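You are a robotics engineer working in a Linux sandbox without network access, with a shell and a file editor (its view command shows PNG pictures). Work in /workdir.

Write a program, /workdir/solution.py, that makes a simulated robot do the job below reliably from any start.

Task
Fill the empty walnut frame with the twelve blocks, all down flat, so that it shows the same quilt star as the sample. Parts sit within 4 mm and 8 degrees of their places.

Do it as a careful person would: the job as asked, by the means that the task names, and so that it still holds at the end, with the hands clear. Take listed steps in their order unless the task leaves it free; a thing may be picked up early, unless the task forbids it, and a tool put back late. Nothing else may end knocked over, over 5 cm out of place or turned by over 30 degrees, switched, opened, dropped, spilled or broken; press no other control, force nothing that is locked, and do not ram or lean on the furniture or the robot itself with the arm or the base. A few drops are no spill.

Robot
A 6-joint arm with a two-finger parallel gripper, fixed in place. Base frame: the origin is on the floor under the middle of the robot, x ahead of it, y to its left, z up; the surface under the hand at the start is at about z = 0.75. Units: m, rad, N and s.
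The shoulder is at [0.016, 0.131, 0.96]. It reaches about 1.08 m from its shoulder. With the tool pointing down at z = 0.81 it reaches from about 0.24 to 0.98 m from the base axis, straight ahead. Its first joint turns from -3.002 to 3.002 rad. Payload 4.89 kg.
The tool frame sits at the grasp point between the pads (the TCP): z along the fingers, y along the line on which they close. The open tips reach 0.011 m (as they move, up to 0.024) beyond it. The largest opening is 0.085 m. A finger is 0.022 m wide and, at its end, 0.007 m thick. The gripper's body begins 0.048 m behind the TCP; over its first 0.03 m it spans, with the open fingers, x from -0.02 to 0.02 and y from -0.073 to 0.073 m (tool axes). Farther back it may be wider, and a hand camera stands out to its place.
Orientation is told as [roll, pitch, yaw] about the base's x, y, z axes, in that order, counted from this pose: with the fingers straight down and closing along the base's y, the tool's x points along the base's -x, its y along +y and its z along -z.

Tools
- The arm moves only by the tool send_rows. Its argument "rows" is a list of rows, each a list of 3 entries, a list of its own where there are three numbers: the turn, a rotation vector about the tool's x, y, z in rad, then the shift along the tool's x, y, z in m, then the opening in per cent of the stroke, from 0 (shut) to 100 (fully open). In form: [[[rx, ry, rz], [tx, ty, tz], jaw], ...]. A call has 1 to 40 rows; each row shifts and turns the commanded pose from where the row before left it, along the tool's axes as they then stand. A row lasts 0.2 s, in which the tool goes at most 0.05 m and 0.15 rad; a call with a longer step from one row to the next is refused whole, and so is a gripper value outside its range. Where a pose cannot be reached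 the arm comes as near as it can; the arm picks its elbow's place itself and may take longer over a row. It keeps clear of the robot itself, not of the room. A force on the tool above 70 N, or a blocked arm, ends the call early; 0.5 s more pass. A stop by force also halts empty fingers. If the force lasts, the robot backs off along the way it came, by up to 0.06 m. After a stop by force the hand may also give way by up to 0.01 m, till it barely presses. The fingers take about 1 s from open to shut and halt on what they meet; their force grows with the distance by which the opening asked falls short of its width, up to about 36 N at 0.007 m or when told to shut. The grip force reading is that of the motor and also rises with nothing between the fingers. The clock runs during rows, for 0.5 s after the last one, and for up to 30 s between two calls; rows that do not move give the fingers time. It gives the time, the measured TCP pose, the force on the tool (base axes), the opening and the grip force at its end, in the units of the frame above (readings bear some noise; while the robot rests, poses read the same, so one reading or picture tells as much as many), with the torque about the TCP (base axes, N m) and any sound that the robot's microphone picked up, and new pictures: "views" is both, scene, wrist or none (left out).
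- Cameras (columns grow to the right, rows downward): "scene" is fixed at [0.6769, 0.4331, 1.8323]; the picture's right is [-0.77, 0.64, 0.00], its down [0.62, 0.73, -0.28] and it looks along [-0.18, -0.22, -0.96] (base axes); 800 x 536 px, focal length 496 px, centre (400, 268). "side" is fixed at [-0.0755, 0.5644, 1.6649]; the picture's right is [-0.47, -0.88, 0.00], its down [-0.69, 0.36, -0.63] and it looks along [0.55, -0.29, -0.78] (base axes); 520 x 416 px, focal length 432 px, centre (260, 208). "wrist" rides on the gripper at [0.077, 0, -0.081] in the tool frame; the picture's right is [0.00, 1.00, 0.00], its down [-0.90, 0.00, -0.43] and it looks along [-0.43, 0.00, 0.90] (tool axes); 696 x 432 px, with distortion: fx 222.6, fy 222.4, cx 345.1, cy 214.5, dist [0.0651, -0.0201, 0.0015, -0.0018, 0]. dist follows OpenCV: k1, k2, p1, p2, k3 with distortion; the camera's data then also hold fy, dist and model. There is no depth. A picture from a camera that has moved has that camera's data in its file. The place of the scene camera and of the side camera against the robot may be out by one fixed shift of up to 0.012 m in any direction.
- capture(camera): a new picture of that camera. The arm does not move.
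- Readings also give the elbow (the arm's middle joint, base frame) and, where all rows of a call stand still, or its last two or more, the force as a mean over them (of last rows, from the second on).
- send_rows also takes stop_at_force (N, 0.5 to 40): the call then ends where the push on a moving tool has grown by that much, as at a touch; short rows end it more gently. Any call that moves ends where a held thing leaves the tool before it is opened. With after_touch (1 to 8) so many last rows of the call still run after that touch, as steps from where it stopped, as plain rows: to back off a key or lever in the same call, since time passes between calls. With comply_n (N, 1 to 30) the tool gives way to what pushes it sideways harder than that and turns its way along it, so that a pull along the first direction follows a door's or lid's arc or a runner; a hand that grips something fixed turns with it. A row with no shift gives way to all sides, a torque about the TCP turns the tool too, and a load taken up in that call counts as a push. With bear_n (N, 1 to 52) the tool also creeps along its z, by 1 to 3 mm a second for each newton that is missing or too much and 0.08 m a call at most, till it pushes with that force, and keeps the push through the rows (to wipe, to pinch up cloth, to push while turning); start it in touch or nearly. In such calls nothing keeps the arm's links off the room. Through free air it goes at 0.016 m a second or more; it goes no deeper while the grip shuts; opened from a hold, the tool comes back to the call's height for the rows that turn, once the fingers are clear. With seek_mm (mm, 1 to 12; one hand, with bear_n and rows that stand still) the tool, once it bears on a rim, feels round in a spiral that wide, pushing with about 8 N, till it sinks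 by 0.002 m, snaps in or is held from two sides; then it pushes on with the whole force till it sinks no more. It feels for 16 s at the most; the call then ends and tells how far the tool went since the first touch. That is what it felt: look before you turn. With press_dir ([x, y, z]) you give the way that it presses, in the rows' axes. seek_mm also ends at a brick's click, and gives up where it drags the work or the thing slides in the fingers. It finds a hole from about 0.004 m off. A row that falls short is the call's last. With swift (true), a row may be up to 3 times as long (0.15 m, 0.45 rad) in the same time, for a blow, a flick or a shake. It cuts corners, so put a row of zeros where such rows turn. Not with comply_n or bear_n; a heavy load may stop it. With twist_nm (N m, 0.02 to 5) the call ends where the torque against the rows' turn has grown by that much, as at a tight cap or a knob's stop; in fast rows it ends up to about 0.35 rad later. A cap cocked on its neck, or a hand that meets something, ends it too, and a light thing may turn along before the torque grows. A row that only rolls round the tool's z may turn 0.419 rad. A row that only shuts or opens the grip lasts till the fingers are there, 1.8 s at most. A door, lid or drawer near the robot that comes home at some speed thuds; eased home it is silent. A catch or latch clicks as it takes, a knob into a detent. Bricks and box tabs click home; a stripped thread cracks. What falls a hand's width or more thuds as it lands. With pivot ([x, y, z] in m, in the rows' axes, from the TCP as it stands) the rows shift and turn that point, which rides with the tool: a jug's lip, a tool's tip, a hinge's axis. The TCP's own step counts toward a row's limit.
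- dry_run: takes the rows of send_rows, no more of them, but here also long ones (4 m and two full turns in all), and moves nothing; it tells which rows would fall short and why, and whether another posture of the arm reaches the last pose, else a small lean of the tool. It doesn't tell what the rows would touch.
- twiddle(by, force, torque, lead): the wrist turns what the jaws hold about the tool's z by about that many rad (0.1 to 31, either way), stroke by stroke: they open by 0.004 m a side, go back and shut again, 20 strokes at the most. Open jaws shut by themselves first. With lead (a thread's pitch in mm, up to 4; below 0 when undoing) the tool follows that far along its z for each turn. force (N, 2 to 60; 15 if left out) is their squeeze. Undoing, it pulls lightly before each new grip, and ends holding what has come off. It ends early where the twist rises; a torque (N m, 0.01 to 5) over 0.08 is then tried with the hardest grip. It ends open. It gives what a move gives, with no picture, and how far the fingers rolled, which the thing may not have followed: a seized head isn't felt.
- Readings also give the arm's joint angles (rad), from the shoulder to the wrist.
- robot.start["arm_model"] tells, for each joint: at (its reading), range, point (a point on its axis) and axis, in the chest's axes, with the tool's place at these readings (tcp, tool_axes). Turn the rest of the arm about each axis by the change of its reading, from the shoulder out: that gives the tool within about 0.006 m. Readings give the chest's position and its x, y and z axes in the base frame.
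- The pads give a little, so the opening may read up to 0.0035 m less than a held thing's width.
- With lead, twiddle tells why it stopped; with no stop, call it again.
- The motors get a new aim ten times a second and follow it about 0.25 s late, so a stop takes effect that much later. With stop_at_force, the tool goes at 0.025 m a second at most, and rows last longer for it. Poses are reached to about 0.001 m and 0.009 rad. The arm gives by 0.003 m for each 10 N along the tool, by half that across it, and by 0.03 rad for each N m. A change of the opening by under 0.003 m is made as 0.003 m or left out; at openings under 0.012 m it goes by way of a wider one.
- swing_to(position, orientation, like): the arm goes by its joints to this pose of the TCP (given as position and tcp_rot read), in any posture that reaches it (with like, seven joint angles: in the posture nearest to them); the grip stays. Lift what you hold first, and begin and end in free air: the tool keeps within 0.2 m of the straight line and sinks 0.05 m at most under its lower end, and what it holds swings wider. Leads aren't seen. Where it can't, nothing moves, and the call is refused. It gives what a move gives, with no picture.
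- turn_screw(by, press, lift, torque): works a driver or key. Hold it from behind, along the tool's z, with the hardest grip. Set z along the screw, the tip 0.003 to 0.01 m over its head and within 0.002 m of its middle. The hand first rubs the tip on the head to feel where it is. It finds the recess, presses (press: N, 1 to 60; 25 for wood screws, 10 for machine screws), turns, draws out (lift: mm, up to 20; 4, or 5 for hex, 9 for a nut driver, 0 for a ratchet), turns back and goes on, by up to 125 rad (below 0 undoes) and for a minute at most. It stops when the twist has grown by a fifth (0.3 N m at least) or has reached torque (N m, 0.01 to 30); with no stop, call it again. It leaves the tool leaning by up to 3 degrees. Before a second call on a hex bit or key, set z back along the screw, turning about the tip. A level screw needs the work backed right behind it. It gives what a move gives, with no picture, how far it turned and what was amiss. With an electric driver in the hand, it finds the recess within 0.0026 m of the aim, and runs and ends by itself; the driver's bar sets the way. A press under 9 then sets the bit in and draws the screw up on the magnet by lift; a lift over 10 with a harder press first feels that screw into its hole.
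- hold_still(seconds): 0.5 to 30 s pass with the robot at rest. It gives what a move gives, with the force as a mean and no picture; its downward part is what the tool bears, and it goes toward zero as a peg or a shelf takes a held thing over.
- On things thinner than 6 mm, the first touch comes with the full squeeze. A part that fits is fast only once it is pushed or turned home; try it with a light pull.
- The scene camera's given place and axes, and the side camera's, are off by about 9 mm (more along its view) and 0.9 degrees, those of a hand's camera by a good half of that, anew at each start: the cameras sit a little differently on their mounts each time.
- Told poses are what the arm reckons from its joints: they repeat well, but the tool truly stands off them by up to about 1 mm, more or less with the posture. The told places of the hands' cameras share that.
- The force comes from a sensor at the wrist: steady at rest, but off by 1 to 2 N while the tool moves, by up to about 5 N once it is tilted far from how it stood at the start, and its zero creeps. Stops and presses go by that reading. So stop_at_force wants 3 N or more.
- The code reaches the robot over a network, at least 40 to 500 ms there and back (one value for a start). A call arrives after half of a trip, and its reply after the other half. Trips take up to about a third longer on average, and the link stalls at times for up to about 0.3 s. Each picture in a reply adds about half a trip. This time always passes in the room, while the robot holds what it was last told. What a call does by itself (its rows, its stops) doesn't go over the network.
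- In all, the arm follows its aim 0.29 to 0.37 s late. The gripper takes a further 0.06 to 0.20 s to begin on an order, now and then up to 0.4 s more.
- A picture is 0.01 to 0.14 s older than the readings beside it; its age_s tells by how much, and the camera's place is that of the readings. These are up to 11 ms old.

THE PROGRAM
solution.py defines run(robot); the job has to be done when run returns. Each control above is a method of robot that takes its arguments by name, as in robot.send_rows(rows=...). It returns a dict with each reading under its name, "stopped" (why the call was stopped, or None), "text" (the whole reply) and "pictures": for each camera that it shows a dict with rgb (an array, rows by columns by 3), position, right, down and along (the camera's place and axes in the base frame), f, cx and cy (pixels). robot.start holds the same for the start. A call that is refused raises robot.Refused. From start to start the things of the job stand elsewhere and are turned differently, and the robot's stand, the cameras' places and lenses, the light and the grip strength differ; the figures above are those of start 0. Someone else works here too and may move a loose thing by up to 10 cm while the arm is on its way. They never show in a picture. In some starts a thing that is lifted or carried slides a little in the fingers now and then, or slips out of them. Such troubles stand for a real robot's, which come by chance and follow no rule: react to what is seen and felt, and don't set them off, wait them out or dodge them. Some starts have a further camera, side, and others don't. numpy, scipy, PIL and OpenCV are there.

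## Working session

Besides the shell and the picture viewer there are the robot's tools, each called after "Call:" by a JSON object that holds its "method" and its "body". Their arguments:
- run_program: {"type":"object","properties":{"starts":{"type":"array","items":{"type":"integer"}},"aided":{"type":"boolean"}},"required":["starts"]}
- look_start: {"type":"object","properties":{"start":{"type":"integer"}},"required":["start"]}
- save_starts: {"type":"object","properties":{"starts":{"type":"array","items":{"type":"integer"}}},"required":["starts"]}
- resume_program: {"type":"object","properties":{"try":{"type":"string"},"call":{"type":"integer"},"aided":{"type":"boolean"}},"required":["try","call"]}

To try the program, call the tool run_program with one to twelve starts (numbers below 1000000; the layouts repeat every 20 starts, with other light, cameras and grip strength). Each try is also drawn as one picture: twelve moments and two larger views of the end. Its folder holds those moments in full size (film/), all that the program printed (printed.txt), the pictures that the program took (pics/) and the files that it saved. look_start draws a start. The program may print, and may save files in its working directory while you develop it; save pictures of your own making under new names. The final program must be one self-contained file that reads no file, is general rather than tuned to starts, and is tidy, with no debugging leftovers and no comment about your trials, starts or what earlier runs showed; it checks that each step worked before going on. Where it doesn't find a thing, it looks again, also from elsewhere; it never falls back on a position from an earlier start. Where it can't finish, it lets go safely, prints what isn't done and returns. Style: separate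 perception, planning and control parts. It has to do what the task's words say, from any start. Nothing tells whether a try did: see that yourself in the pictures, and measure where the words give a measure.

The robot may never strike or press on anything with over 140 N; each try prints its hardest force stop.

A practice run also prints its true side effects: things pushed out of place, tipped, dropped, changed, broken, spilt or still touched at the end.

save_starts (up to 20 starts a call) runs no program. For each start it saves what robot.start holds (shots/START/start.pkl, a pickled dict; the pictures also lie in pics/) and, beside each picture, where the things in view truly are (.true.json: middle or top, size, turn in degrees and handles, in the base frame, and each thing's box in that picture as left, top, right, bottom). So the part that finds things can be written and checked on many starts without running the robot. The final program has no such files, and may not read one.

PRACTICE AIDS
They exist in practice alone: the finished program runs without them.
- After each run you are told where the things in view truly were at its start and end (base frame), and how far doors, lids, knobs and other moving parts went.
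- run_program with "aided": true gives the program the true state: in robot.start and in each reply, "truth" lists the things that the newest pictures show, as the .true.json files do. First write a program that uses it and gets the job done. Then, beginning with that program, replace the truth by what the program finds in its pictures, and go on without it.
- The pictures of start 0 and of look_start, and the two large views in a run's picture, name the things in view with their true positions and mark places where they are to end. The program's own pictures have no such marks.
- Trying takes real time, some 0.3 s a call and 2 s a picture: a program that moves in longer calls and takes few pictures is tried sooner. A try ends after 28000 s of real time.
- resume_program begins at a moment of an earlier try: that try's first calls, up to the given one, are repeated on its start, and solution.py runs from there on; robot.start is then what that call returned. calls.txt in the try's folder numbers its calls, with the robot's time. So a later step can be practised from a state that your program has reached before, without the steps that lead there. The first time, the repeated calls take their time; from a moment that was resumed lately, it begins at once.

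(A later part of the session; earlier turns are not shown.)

```bash
cd /workdir; cut -c1-260 runs/003_start1/printed.txt; ls runs/003_start1/pics/*.png
```

```text
[{'name': 'walnut frame', 'centre': [0.634, 0.295, 0.76], 'size': [0.164, 0.164, 0.02], 'yaw': -87.0, 'tilt': 0, 'foot_top_z': [0.75, 0.77]}, {'name': 'corner block', 'centre': [0.557, 0.429, 0.761], 'size': [0.034, 0.034, 0.022], 'yaw': 29.0, 'tilt': 0, 'foot
v err mm [ 0.5  0.2 -0.3] rot err [0. 0. 0.] pos [0.6345, 0.2952, 0.8497] F [-0.5, -0.4, 0.7] w 0.0852 0.0 None t 3.0 q [0.265, 0.536, 0.0, 1.674, 2.21, 1.571, 0.265]
zero [0.6343, 0.2953, 0.8498] [0.0, 0.0, 0.0] [0.265, 0.536, 0.0, 1.674, 2.21, 1.571, 0.265] 4.0
zero [0.6343, 0.2953, 0.8497] [0.0, 0.0, 0.0] [0.265, 0.536, 0.0, 1.674, 2.21, 1.571, 0.265] 5.0
zero [0.6343, 0.2953, 0.8497] [0.0, 0.0, 0.0] [0.265, 0.536, 0.0, 1.674, 2.21, 1.571, 0.265] 6.0
+x [0.6343, 0.2953, 0.8497] [0.0, 0.0, 0.0] [0.265, 0.536, 0.0, 1.674, 2.21, 1.571, 0.265] 7.0
+x [0.6342, 0.2953, 0.8497] [0.0, 0.0, 0.0] [0.265, 0.536, 0.0, 1.674, 2.21, 1.571, 0.265] 8.0
+x [0.6334, 0.2953, 0.8499] [0.0, 0.0, 0.0] [0.267, 0.534, 0.0, 1.677, 2.21, 1.571, 0.265] 9.0
+x [0.6334, 0.2953, 0.8499] [0.0, 0.0, 0.0] [0.267, 0.534, 0.0, 1.677, 2.21, 1.571, 0.265] 10.0
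+x [0.6334, 0.2953, 0.8499] [0.0, 0.0, 0.0] [0.267, 0.534, 0.0, 1.677, 2.21, 1.571, 0.265] 11.0
+x [0.6321, 0.2956, 0.85] [0.0, 0.0, 0.0] [0.267, 0.532, 0.0, 1.679, 2.211, 1.571, 0.267] 12.0
+x [0.6322, 0.2956, 0.8499] [0.0, 0.0, 0.0] [0.267, 0.532, 0.0, 1.679, 2.211, 1.571, 0.267] 13.0
+x [0.6322, 0.2956, 0.85] [0.0, 0.0, 0.0] [0.267, 0.532, 0.0, 1.679, 2.211, 1.571, 0.267] 14.0
+x [0.6311, 0.2956, 0.8496] [0.0, 0.0, 0.0] [0.267, 0.531, 0.0, 1.682, 2.213, 1.571, 0.267] 15.0
+x [0.6312, 0.2956, 0.8496] [0.0, 0.0, 0.0] [0.267, 0.531, 0.0, 1.682, 2.213, 1.571, 0.267] 16.0
-x [0.6312, 0.2956, 0.8496] [0.0, 0.0, 0.0] [0.267, 0.531, 0.0, 1.682, 2.213, 1.571, 0.267] 17.0
-x [0.6312, 0.2956, 0.8496] [0.0, 0.0, 0.0] [0.267, 0.531, 0.0, 1.682, 2.213, 1.571, 0.267] 18.0
-x [0.6322, 0.2955, 0.8496] [0.0, 0.0, 0.0] [0.267, 0.532, 0.0, 1.679, 2.211, 1.571, 0.267] 19.1
-x [0.6322, 0.2956, 0.8496] [0.0, 0.0, 0.0] [0.267, 0.532, 0.0, 1.679, 2.211, 1.571, 0.267] 20.1
-x [0.6322, 0.2956, 0.8496] [0.0, 0.0, 0.0] [0.267, 0.532, 0.0, 1.679, 2.211, 1.571, 0.267] 21.1
-x [0.6332, 0.2952, 0.8498] [0.0, 0.0, 0.0] [0.267, 0.534, 0.0, 1.676, 2.21, 1.571, 0.265] 22.1
-x [0.6332, 0.2952, 0.8498] [0.0, 0.0, 0.0] [0.267, 0.534, 0.0, 1.677, 2.21, 1.571, 0.265] 23.2
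-x [0.6332, 0.2952, 0.8498] [0.0, 0.0, 0.0] [0.267, 0.534, 0.0, 1.677, 2.21, 1.571, 0.265] 24.2
-x [0.6343, 0.2952, 0.8498] [0.0, 0.0, 0.0] [0.265, 0.536, 0.0, 1.674, 2.21, 1.571, 0.265] 25.2
-x [0.6343, 0.2952, 0.8497] [0.0, 0.0, 0.0] [0.265, 0.536, 0.0, 1.674, 2.21, 1.571, 0.265] 26.2
+y [0.6343, 0.2952, 0.8497] [0.0, 0.0, 0.0] [0.265, 0.536, 0.0, 1.674, 2.21, 1.571, 0.265] 27.3
+y [0.6344, 0.2962, 0.8498] [0.0, 0.0, 0.0] [0.267, 0.538, 0.0, 1.672, 2.208, 1.571, 0.267] 28.3
+y [0.6344, 0.2962, 0.8498] [0.0, 0.0, 0.0] [0.267, 0.536, 0.0, 1.672, 2.208, 1.571, 0.267] 29.3
+y [0.6344, 0.2962, 0.8498] [0.0, 0.0, 0.0] [0.267, 0.536, 0.0, 1.672, 2.208, 1.571, 0.267] 30.3
+y [0.6345, 0.297, 0.8498] [0.0, 0.0, 0.0] [0.269, 0.538, 0.0, 1.67, 2.208, 1.571, 0.269] 31.3
+y [0.6345, 0.2971, 0.8498] [0.0, 0.0, 0.0] [0.269, 0.538, 0.0, 1.67, 2.208, 1.571, 0.269] 32.3
+y [0.6345, 0.2971, 0.8498] [0.0, 0.0, 0.0] [0.269, 0.538, 0.0, 1.67, 2.208, 1.571, 0.269] 33.3
+y [0.6345, 0.297, 0.8498] [0.0, 0.0, 0.0] [0.269, 0.538, 0.0, 1.67, 2.208, 1.571, 0.269] 34.3
+y [0.6347, 0.2981, 0.8499] [0.0, 0.0, 0.0] [0.271, 0.539, 0.0, 1.669, 2.206, 1.571, 0.271] 35.3
+y [0.6347, 0.298, 0.8499] [0.0, 0.0, 0.0] [0.271, 0.539, 0.0, 1.669, 2.206, 1.571, 0.269] 36.3
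-y [0.6347, 0.298, 0.8499] [0.0, 0.0, 0.0] [0.271, 0.539, 0.0, 1.669, 2.206, 1.571, 0.269] 37.3
-y [0.6347, 0.298, 0.8499] [0.0, 0.0, 0.0] [0.271, 0.539, 0.0, 1.669, 2.206, 1.571, 0.271] 38.3
-y [0.6346, 0.2972, 0.8497] [0.0, 0.0, 0.0] [0.269, 0.538, 0.0, 1.67, 2.208, 1.571, 0.269] 39.4
-y [0.6346, 0.2972, 0.8497] [0.0, 0.0, 0.0] [0.269, 0.538, 0.0, 1.67, 2.208, 1.571, 0.269] 40.4
-y [0.6346, 0.2972, 0.8497] [0.0, 0.0, 0.0] [0.269, 0.538, 0.0, 1.67, 2.208, 1.571, 0.269] 41.4
-y [0.6345, 0.2962, 0.8499] [0.0, 0.0, 0.0] [0.267, 0.536, 0.0, 1.672, 2.208, 1.571, 0.267] 42.4
-y [0.6345, 0.2962, 0.8499] [0.0, 0.0, 0.0] [0.267, 0.536, 0.0, 1.672, 2.208, 1.571, 0.267] 43.4
-y [0.6345, 0.2962, 0.8499] [0.0, 0.0, 0.0] [0.267, 0.538, 0.0, 1.672, 2.208, 1.571, 0.267] 44.4
-y [0.6345, 0.2962, 0.8499] [0.0, 0.0, 0.0] [0.267, 0.538, 0.0, 1.672, 2.208, 1.571, 0.267] 45.4
-y [0.6345, 0.2951, 0.8496] [0.0, 0.0, 0.0] [0.265, 0.536, 0.0, 1.674, 2.21, 1.571, 0.265] 46.4
+r [0.6345, 0.2951, 0.8496] [0.0, 0.0, 0.0] [0.265, 0.536, 0.0, 1.674, 2.21, 1.571, 0.265] 47.4
+r [0.6345, 0.2951, 0.8496] [0.0, 0.0, 0.0] [0.265, 0.536, 0.0, 1.674, 2.21, 1.571, 0.265] 48.4
+r [0.6345, 0.2951, 0.8496] [0.0, 0.0, -0.009] [0.265, 0.536, 0.0, 1.674, 2.21, 1.571, 0.274] 49.4
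+r [0.6345, 0.2951, 0.8496] [0.0, 0.0, -0.009] [0.265, 0.536, 0.0, 1.674, 2.21, 1.571, 0.274] 50.4
+r [0.6345, 0.2951, 0.8496] [0.0, 0.0, -0.009] [0.265, 0.536, 0.0, 1.674, 2.21, 1.571, 0.274] 51.4
+r [0.6345, 0.2951, 0.8496] [0.0, 0.0, -0.009] [0.265, 0.536, 0.0, 1.674, 2.21, 1.571, 0.274] 52.4
+r [0.6345, 0.2951, 0.8496] [0.0, 0.0, -0.009] [0.265, 0.536, 0.0, 1.674, 2.21, 1.571, 0.274] 53.4
+r [0.6345, 0.2951, 0.8496] [0.0, 0.0, -0.017] [0.265, 0.536, 0.0, 1.674, 2.21, 1.571, 0.283] 54.5
-r [0.6345, 0.2951, 0.8496] [0.0, 0.0, -0.017] [0.265, 0.536, 0.0, 1.674, 2.21, 1.571, 0.283] 55.5
-r [0.6345, 0.2951, 0.8496] [0.0, 0.0, -0.009] [0.265, 0.536, 0.0, 1.674, 2.21, 1.571, 0.274] 56.5
-r [0.6345, 0.2951, 0.8496] [0.0, 0.0, -0.009] [0.265, 0.536, 0.0, 1.674, 2.21, 1.571, 0.274] 57.5
-r [0.6345, 0.2951, 0.8496] [0.0, 0.0, -0.009] [0.265, 0.536, 0.0, 1.674, 2.21, 1.571, 0.274] 58.5
-r [0.6345, 0.2951, 0.8496] [0.0, 0.0, -0.009] [0.265, 0.536, 0.0, 1.674, 2.21, 1.571, 0.274] 59.5
-r [0.6345, 0.2951, 0.8496] [0.0, 0.0, -0.009] [0.265, 0.536, 0.0, 1.674, 2.21, 1.571, 0.274] 60.5
-r [0.6346, 0.2951, 0.8497] [0.0, 0.0, 0.0] [0.265, 0.536, 0.0, 1.674, 2.21, 1.571, 0.265] 61.5
-r [0.6345, 0.2951, 0.8497] [0.0, 0.0, 0.0] [0.265, 0.536, 0.0, 1.674, 2.21, 1.571, 0.265] 62.5
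+z [0.6344, 0.295, 0.8479] [0.0, 0.0, 0.0] [0.265, 0.539, 0.0, 1.676, 2.213, 1.571, 0.265] 63.5
+z [0.6344, 0.2952, 0.8459] [0.0, 0.0, 0.0] [0.265, 0.541, 0.0, 1.677, 2.218, 1.571, 0.265] 64.5
+z [0.6343, 0.2952, 0.8438] [0.0, 0.0, 0.0] [0.265, 0.545, 0.0, 1.679, 2.222, 1.571, 0.265] 65.5
+z [0.6342, 0.2952, 0.8417] [0.0, 0.0, 0.0] [0.265, 0.546, 0.0, 1.679, 2.227, 1.571, 0.265] 66.5
+z [0.6343, 0.2953, 0.8398] [0.0, 0.0, 0.0] [0.265, 0.55, 0.0, 1.681, 2.231, 1.571, 0.265] 67.5
+z [0.6343, 0.2952, 0.8377] [0.0, 0.0, 0.0] [0.265, 0.553, 0.0, 1.682, 2.236, 1.571, 0.265] 68.5
+z [0.6343, 0.2951, 0.8357] [0.0, 0.0, 0.0] [0.265, 0.557, 0.0, 1.684, 2.241, 1.571, 0.265] 69.5
+z [0.6343, 0.2952, 0.8336] [0.0, 0.0, 0.0] [0.265, 0.559, 0.0, 1.686, 2.244, 1.571, 0.265] 70.5
+z [0.6343, 0.2949, 0.8317] [0.0, 0.0, 0.0] [0.265, 0.562, 0.0, 1.688, 2.248, 1.571, 0.265] 71.5
+z [0.6341, 0.2952, 0.8296] [0.0, 0.0, 0.0] [0.265, 0.565, 0.0, 1.689, 2.253, 1.571, 0.265] 72.5
+z [0.6341, 0.295, 0.8278] [0.0, 0.0, 0.0] [0.265, 0.567, 0.0, 1.689, 2.257, 1.571, 0.265] 73.6
+z [0.6343, 0.2952, 0.8258] [0.0, 0.0, 0.0] [0.265, 0.571, 0.0, 1.691, 2.262, 1.571, 0.265] 74.6
back [0.6346, 0.2952, 0.8505] [0.0, -0.002, 0.0] [0.265, 0.534, 0.0, 1.674, 2.21, 1.571, 0.265] 75.6
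far [0.6341, 0.3252, 0.8492] [-0.002, 0.002, 0.0] [0.311, 0.565, 0.0, 1.627, 2.189, 1.573, 0.311] 76.6
back [0.6342, 0.2954, 0.8496] [0.002, 0.0, 0.0] [0.265, 0.536, 0.0, 1.676, 2.211, 1.569, 0.265] 77.6
far [0.634, 0.3256, 0.8495] [-0.002, 0.0, 0.0] [0.312, 0.564, 0.0, 1.627, 2.189, 1.573, 0.312] 78.6
back [0.6344, 0.2953, 0.8501] [0.002, 0.0, 0.0] [0.265, 0.534, 0.0, 1.674, 2.211, 1.569, 0.264] 79.6
far [0.6341, 0.3255, 0.8499] [-0.002, 0.0, 0.0] [0.312, 0.564, 0.0, 1.625, 2.189, 1.573, 0.312] 80.6
back [0.6345, 0.2951, 0.8501] [0.002, 0.0, 0.0] [0.265, 0.534, 0.0, 1.674, 2.211, 1.569, 0.264] 81.6
zero [0.6345, 0.2953, 0.8499] [0.0, 0.0, 0.0] [0.265, 0.536, 0.0, 1.674, 2.21, 1.571, 0.265] 83.4
zero [0.6345, 0.2953, 0.8499] [0.0, 0.0, 0.0] [0.265, 0.536, 0.0, 1.674, 2.21, 1.571, 0.265] 85.2
above err mm [-0.5  0.5 -0.3] rot err [ 0.      0.     -0.0004] pos [0.6035, 0.0675, 0.8597] F [-0.3, -0.1, -0.4] w 0.0472 0.0 None t 87.6 q [-0.124, 0.33, 0.0, 1.967, 2.297, 1.571, 0.469]
above err mm [ 0.3 -0.7  0.2] rot err [ 0.      0.     -0.0014] pos [0.6043, 0.0663, 0.8102] F [-0.4, -0.5, 0.5] w 0.0472 0.0 None t 89.4 q [-0.126, 0.422, 0.0, 2.002, 2.424, 1.571, 0.466]
at err mm [-0.1  0.3  0.2] rot err [ 0.      0.     -0.0014] pos [0.6039, 0.0673, 0.7842] F [-0.5, 0.4, 1.2] w 0.0472 0.0 None t 91.3 q [-0.124, 0.475, 0.0, 2.016, 2.491, 1.571, 0.468]
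grip err mm [0.  0.  0.2] rot err [0. 0. 0.] pos [0.6039, 0.0673, 0.7844] F [-0.3, 0.2, 1.3] w 0.0344 42.8 None t 93.6 q [-0.124, 0.475, 0.0, 2.016, 2.491, 1.571, 0.468]
lift err mm [-0.3 -0.5 -0.5] rot err [ 0.      0.     -0.0014] pos [0.6037, 0.0665, 0.8295] F [-1.1, -0.3, -0.7] w 0.0344 43.5 None t 95.6 q [-0.126, 0.384, 0.0, 1.991, 2.375, 1.571, 0.466]
hover err mm [1.  0.2 0.7] rot err [-0.002  0.001  0.007] pos [0.688, 0.3482, 0.8307] F [-0.7, -0.2, -0.4] w 0.0344 43.2 None t 98.5 q [0.318, 0.703, 0.0, 1.435, 2.138, 1.569, 0.325]
hover err mm [ 0.3 -0.8  0.3] rot err [ 0.002 -0.004 -0.001] pos [0.6873, 0.3472, 0.8103] F [-1.4, 0.3, 0.6] w 0.0344 42.8 None t 100.0 q [0.318, 0.728, 0.0, 1.456, 2.187, 1.573, 0.318]
hover err mm [0.4 0.  0.3] rot err [-0.003  0.002 -0.002] pos [0.5814, 0.348, 0.8103] F [-0.3, 0.6, -0.1] w 0.0344 43.5 None t 102.0 q [0.372, 0.56, 0.0, 1.761, 2.321, 1.567, 0.37]
hover err mm [-0.2 -0.4 -0.6] rot err [-0.002  0.002 -0.002] pos [0.6338, 0.3476, 0.8094] F [-1.0, -0.5, -0.5] w 0.0344 43.3 None t 103.7 q [0.342, 0.642, 0.0, 1.616, 2.258, 1.567, 0.34]
back err mm [-0.6  0.9  1.6] rot err [ 0.     -0.002   0.0066] pos [0.6034, 0.0679, 0.8316] F [-0.4, 0.6, -0.9] w 0.0344 43.0 None t 106.2 q [-0.124, 0.379, 0.0, 1.991, 2.372, 1.571, 0.476]
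down err mm [ 0.6 -0.1  4.5] rot err [-0.     -0.002  -0.0034] pos [0.6046, 0.0669, 0.7845] F [-1.4, 0.4, 0.4] w 0.0344 43.2 stopped in row 18: the force on the tool changed by as much as was asked; the commanded pose now lies on the row's line, as far along a
open err mm [0. 0. 0.] rot err [0. 0. 0.] pos [0.6046, 0.0669, 0.7845] F [-1.2, 0.0, 0.4] w 0.0468 0.1 None t 112.7 q [-0.124, 0.475, 0.0, 2.016, 2.492, 1.573, 0.466]
back err mm [-0.3  0.2 -0.1] rot err [-0.     -0.002  -0.0034] pos [0.6037, 0.0672, 0.8599] F [-1.1, -0.2, -0.3] w 0.0468 0.1 None t 113.8 q [-0.124, 0.33, 0.0, 1.967, 2.3, 1.571, 0.466]
above err mm [1.9 0.5 0.2] rot err [-0.      0.004   0.0049] pos [0.5039, 0.3645, 0.8602] F [-0.7, -1.0, -1.0] w 0.0468 0.1 None t 116.7 q [0.45, 0.382, 0.0, 1.887, 2.267, 1.567, 0.805]
above err mm [ 0.  -0.4 -0.3] rot err [ 0.007   0.002  -0.0031] pos [0.502, 0.3636, 0.8097] F [-0.7, 0.2, 0.3] w 0.0468 0.1 None t 118.4 q [0.454, 0.466, 0.0, 1.927, 2.388, 1.574, 0.799]
at err mm [ 0.2 -0.5  0.1] rot err [-0.003   0.002  -0.0041] pos [0.5022, 0.3635, 0.7841] F [0.0, -0.8, 0.8] w 0.0468 0.0 None t 120.3 q [0.45, 0.513, 0.0, 1.946, 2.459, 1.567, 0.798]
grip err mm [0.  0.  0.3] rot err [0. 0. 0.] pos [0.5022, 0.3635, 0.7844] F [-1.3, 0.0, 0.9] w 0.0344 42.6 None t 122.7 q [0.45, 0.513, 0.0, 1.946, 2.459, 1.567, 0.798]
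lift err mm [-0.3  0.3 -0.4] rot err [-0.003  -0.007   0.0049] pos [0.5017, 0.3643, 0.8296] F [0.5, -0.3, -0.8] w 0.0344 43.0 None t 124.6 q [0.454, 0.428, 0.0, 1.923, 2.36, 1.573, 0.808]
hover err mm [-0.3 -0.1 -0.8] rot err [ 0.003  0.005 -0.002] pos [0.6867, 0.3479, 0.8292] F [-0.9, -0.8, -0.1] w 0.0344 42.9 None t 126.9 q [0.319, 0.705, 0.0, 1.435, 2.135, 1.573, 0.318]
hover err mm [0.3 0.2 0.2] rot err [-0.005 -0.005 -0.002] pos [0.6873, 0.3482, 0.8102] F [-0.6, -0.4, 0.0] w 0.0344 42.7 None t 128.5 q [0.318, 0.728, 0.0, 1.457, 2.192, 1.567, 0.318]
hover err mm [0.1 0.2 0.5] rot err [0.004 0.004 0.009] pos [0.5811, 0.3482, 0.8105] F [-0.4, -0.2, 0.0] w 0.0344 42.7 None t 130.4 q [0.374, 0.562, 0.0, 1.758, 2.316, 1.573, 0.382]
hover err mm [-0.2  0.3  0.5] rot err [ 0.004  0.004 -0.002] pos [0.6338, 0.3483, 0.8105] F [-0.5, 0.1, -0.6] w 0.0344 42.6 None t 132.1 q [0.346, 0.642, 0.0, 1.611, 2.25, 1.573, 0.344]
back err mm [ 0.1  0.  -1.1] rot err [-0.009  -0.007  -0.0051] pos [0.5021, 0.364, 0.8289] F [-0.4, -0.7, 0.0] w 0.0344 43.0 None t 133.9 q [0.452, 0.428, 0.0, 1.927, 2.367, 1.569, 0.794]
down err mm [ 0.4 -0.1  4.7] rot err [0.002  0.002  0.0019] pos [0.5024, 0.3639, 0.7847] F [0.4, -0.7, 1.3] w 0.034 42.5 stopped in row 17: the force on the tool changed by as much as was asked; the commanded pose now lies on the row's line, as far along as th
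open err mm [0. 0. 0.] rot err [0. 0. 0.] pos [0.5024, 0.3639, 0.7847] F [0.7, -0.5, 0.8] w 0.0468 0.0 None t 140.1 q [0.452, 0.515, 0.0, 1.939, 2.45, 1.571, 0.803]
back err mm [ 0.2 -0.1  0. ] rot err [0.002  0.002  0.0019] pos [0.5022, 0.3639, 0.86] F [-0.8, -0.2, 0.1] w 0.0468 0.0 None t 141.3 q [0.452, 0.38, 0.0, 1.89, 2.269, 1.571, 0.803]
runs/003_start1/pics/000_scene.png
runs/003_start1/pics/000_side.png
runs/003_start1/pics/000_wrist.png
runs/003_start1/pics/098_wrist.png
runs/003_start1/pics/100_wrist.png
runs/003_start1/pics/101_wrist.png
runs/003_start1/pics/102_wrist.png
runs/003_start1/pics/104_wrist.png
runs/003_start1/pics/105_wrist.png
runs/003_start1/pics/106_wrist.png
runs/003_start1/pics/108_wrist.png
runs/003_start1/pics/109_wrist.png
runs/003_start1/pics/116_wrist.png
runs/003_start1/pics/117_wrist.png
runs/003_start1/pics/118_wrist.png
runs/003_start1/pics/120_wrist.png
runs/003_start1/pics/121_wrist.png
runs/003_start1/pics/122_wrist.png
runs/003_start1/pics/124_wrist.png
runs/003_start1/pics/125_wrist.png
runs/003_start1/pics/126_wrist.png
```

```bash
cd /workdir; python3 -c "
import cv2,numpy as np
L=[cv2.imread(f'runs/003_start1/pics/{n:03d}_wrist.png') for n in (100,101,106,109,117,124)]
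cv2.imwrite('dev/c.png',np.vstack([np.hstack(L[:2]),np.hstack(L[2:4]),np.hstack(L[4:])]))
L=[cv2.resize(cv2.imread(f'runs/003_start1/pics/{n:03d}_wrist.png')[190:360,260:430],None,fx=4.5,fy=4.5,interpolation=cv2.INTER_CUBIC) for n in (106,124)]
cv2.imwrite('dev/d.png',np.hstack(L))
"
```

```text
(no output)
```

View /workdir/dev/c.png

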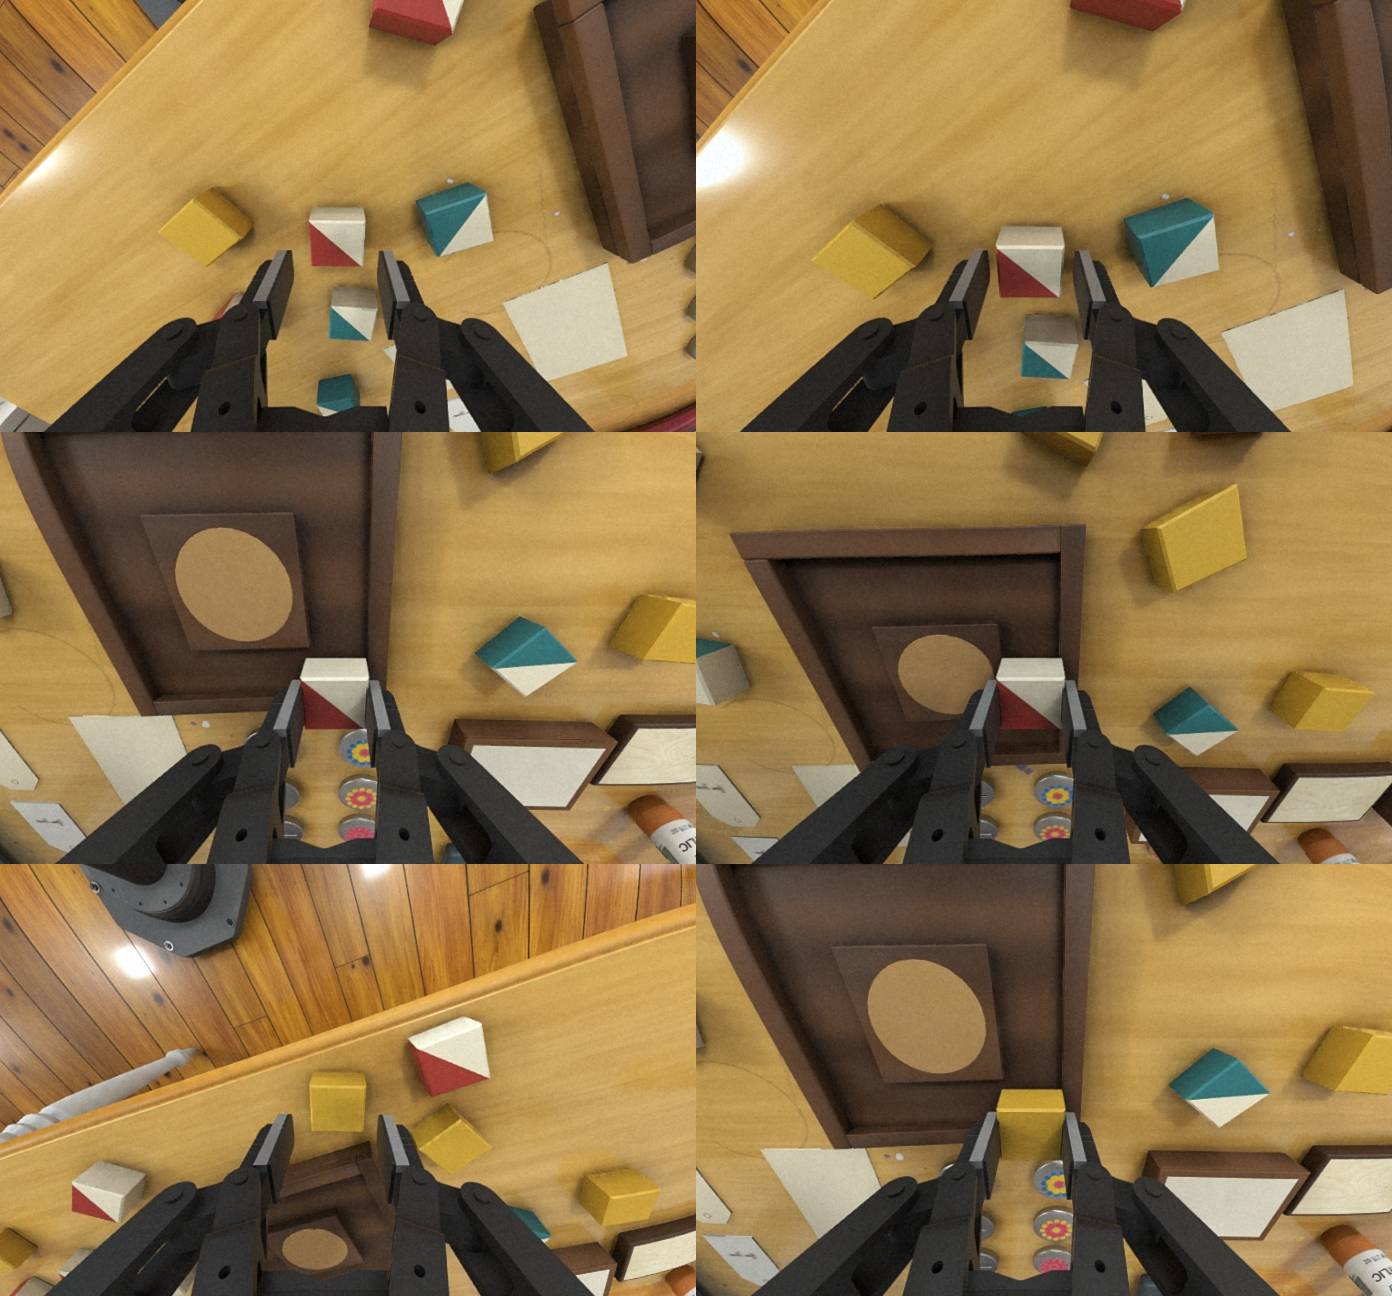

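View /workdir/dev/d.png

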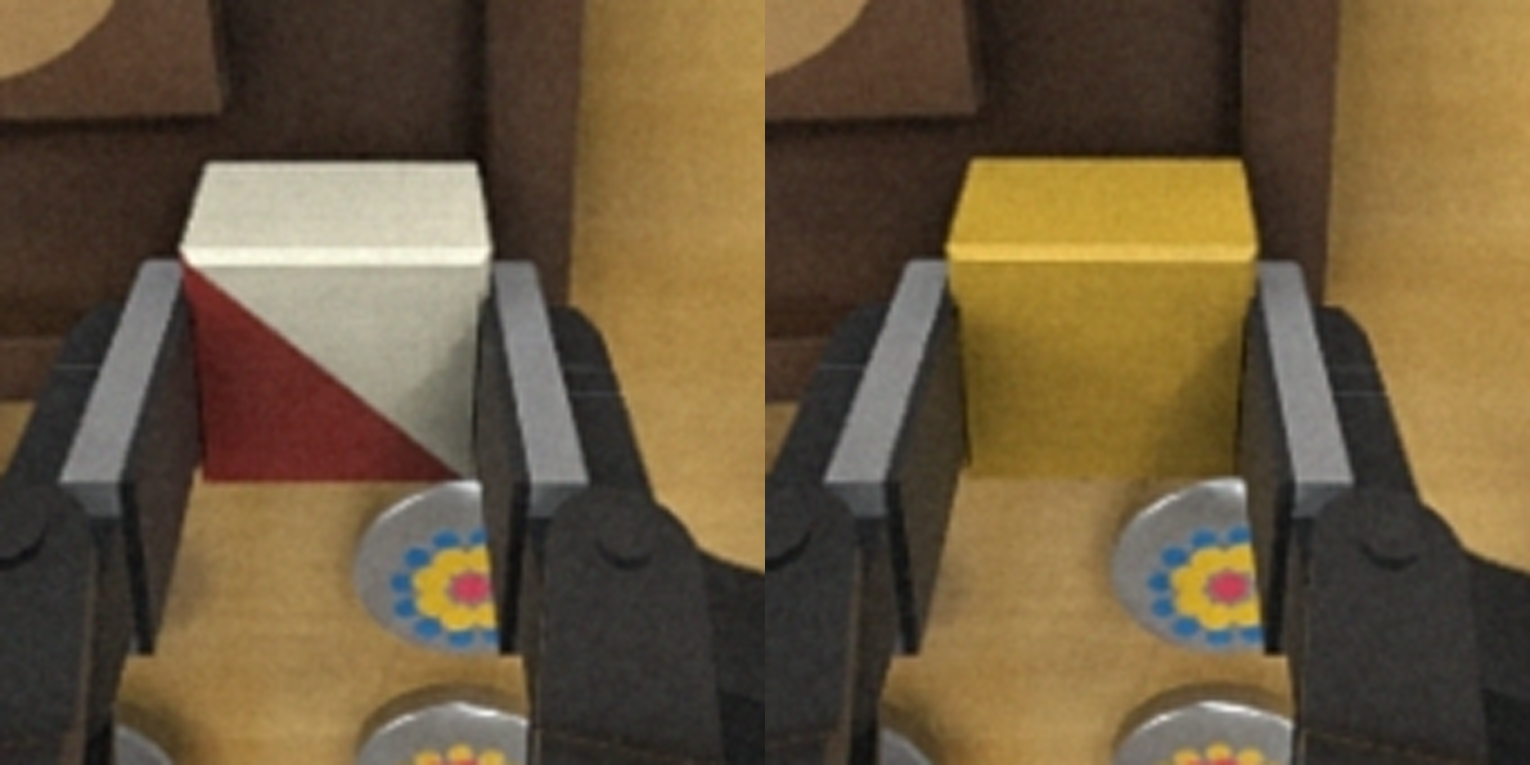

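```bash
cd /workdir; cat > solution.py <<'E'
import numpy as np, pickle
from scipy.spatial.transform import Rotation as Rot
R0=np.diag([-1.,1,-1])
def ori(yaw,pitch=0,roll=0): return Rot.from_euler('z',yaw).as_matrix()@Rot.from_euler('xy',[roll,pitch]).as_matrix()@R0
class Arm:
    def __init__(s,robot):
        s.r=robot; s.last=robot.start; s.jaw=100; s.log=[]
        s.p=np.array(s.last['position']); s.R=Rot.from_euler('xyz',s.last['tcp_rot']).as_matrix()@R0
    def move(s,p,R=None,jaw=None,step=0.04,hold=0,tag='',**kw):
        if jaw is not None: s.jaw=jaw
        p=np.array(p,float); R=s.R if R is None else R
        rv=Rot.from_matrix(s.R.T@R).as_rotvec(); d=p-s.p
        n=int(max(1,np.ceil(np.linalg.norm(d)/step),np.ceil(np.linalg.norm(rv)/0.14)))
        rows=[];Rc=s.R
        for i in range(n):
            rows.append([list(map(float,rv/n)),list(map(float,Rc.T@d/n)),s.jaw]); Rc=Rc@Rot.from_rotvec(rv/n).as_matrix()
        rows+=[[[0,0,0],[0,0,0],s.jaw]]*hold
        s.last=l=s.r.send_rows(rows=rows,**kw)
        s.p,s.R=p,R
        Rm=Rot.from_euler('xyz',l['tcp_rot']).as_matrix()@R0
        s.log.append((tag,l,p,R))
        if np.abs(np.array(l['position'])-p).max()>0.0012: print(tag,np.round((np.array(l['position'])-p)*1e3,1),l['stopped'])
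        return l
def run(robot):
    a=Arm(robot)
    a.log.append(('start',robot.start,a.p,a.R))
    th=robot.start['truth']
    c=np.array([t for t in th if t['name']=='walnut frame'][0]['centre'][:2])
    def P(x,y,z): return [c[0]+x,c[1]+y,z]
    def look(tag,p,R): a.move(p,R,views='wrist',hold=2,tag=tag)
    look('cal',P(0.03,0,0.98),ori(0))
    for yaw,pitch,z in ((1.5,0,0.875),(0,0,0.85),(-1.5,0,0.875),(0,0.4,0.89),(0,-0.35,0.89)):
        r=0.045+0.13*np.tan(pitch)
        look('cal',P(r*np.cos(yaw),r*np.sin(yaw),z),ori(yaw,pitch))
    for y in (-0.28,0,0.22):
        look('survey',P(0.0,y,0.97),ori(0))
    th=a.last['truth']
    ys=[t for t in th if t['name']=='corner block'][:2]+[t for t in th if t['name']=='star point block'][:1]
    a.jaw=55
    for b in ys:
        yaw=(np.radians(b['yaw'])+np.pi/4)%(np.pi/2)-np.pi/4
        x,y=b['centre'][:2]
        a.move([x,y,0.95],ori(yaw))
        look('close',[x+0.02*np.cos(yaw),y+0.02*np.sin(yaw),0.85],ori(yaw))
        a.move([x,y,0.95],ori(yaw))
    pickle.dump(a.log,open('log.pkl','wb'))
E
python3 - <<'E'
import json,numpy as np
for s in range(20):
    t=json.load(open(f'/workdir/shots/{s}/pics/000_scene.true.json'))['things']
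    f=[x for x in t if x['name']=='walnut frame'][0]
    B=np.array([x['centre'][:2] for x in t if 'block' in x['name']]);Y=np.radians([x['yaw'] for x in t if 'block' in x['name']])
    D=np.linalg.norm(B[:,None]-B[None],axis=2)+np.eye(12)
    a=np.radians(f['yaw']);Rf=np.array([[np.cos(a),np.sin(a)],[-np.sin(a),np.cos(a)]])
    g=[]
    for b,y in zip(B,Y):
        cs=b+0.024*np.array([[np.cos(y+k*np.pi/2+np.pi/4),np.sin(y+k*np.pi/2+np.pi/4)] for k in range(4)])
        g.append(np.abs((cs-f['centre'][:2])@Rf.T).max(1).min()-0.082)
    rel=B-f['centre'][:2]
    print(s,round(D.min(),3),np.round(sorted(g)[:3],3),rel.min(0).round(2),rel.max(0).round(2),'reach',np.linalg.norm(B,axis=1).max().round(2))
E
```

```text
0 0.069 [0.02  0.038 0.038] [-0.14 -0.43] [0.08 0.3 ] reach 0.75
1 0.064 [0.024 0.033 0.037] [-0.14 -0.34] [0.13 0.25] reach 0.85
2 0.066 [0.02  0.055 0.055] [-0.16 -0.36] [0.07 0.35] reach 0.96
3 0.068 [0.03  0.034 0.039] [-0.14 -0.39] [0.13 0.25] reach 0.86
4 0.061 [0.018 0.039 0.046] [-0.11 -0.39] [0.07 0.26] reach 0.99
5 0.064 [0.02  0.023 0.041] [-0.13 -0.33] [0.07 0.33] reach 0.98
6 0.071 [0.04  0.043 0.048] [-0.05 -0.37] [0.18 0.32] reach 0.99
7 0.068 [0.023 0.023 0.049] [-0.15 -0.41] [0.13 0.26] reach 0.94
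8 0.063 [0.019 0.036 0.038] [-0.14 -0.41] [0.08 0.32] reach 1.04
9 0.058 [0.016 0.034 0.04 ] [-0.11 -0.31] [0.15 0.25] reach 0.96
10 0.064 [0.033 0.04  0.054] [-0.09 -0.34] [0.11 0.33] reach 0.96
11 0.076 [0.016 0.037 0.044] [-0.14 -0.44] [0.13 0.27] reach 0.86
12 0.068 [0.026 0.032 0.033] [-0.13 -0.39] [0.08 0.26] reach 0.92
13 0.064 [0.022 0.035 0.05 ] [-0.14 -0.4 ] [0.11 0.3 ] reach 0.99
14 0.058 [0.027 0.029 0.029] [-0.15 -0.42] [0.07 0.29] reach 0.8
15 0.067 [0.019 0.059 0.068] [-0.15 -0.37] [0.06 0.34] reach 0.85
16 0.062 [0.018 0.024 0.037] [-0.14 -0.38] [0.08 0.29] reach 0.85
17 0.063 [0.018 0.048 0.054] [-0.1  -0.36] [0.11 0.35] reach 0.95
18 0.065 [0.021 0.022 0.025] [-0.13 -0.34] [0.05 0.32] reach 0.98
19 0.068 [0.019 0.031 0.047] [-0.14 -0.37] [0.04 0.3 ] reach 0.85
```

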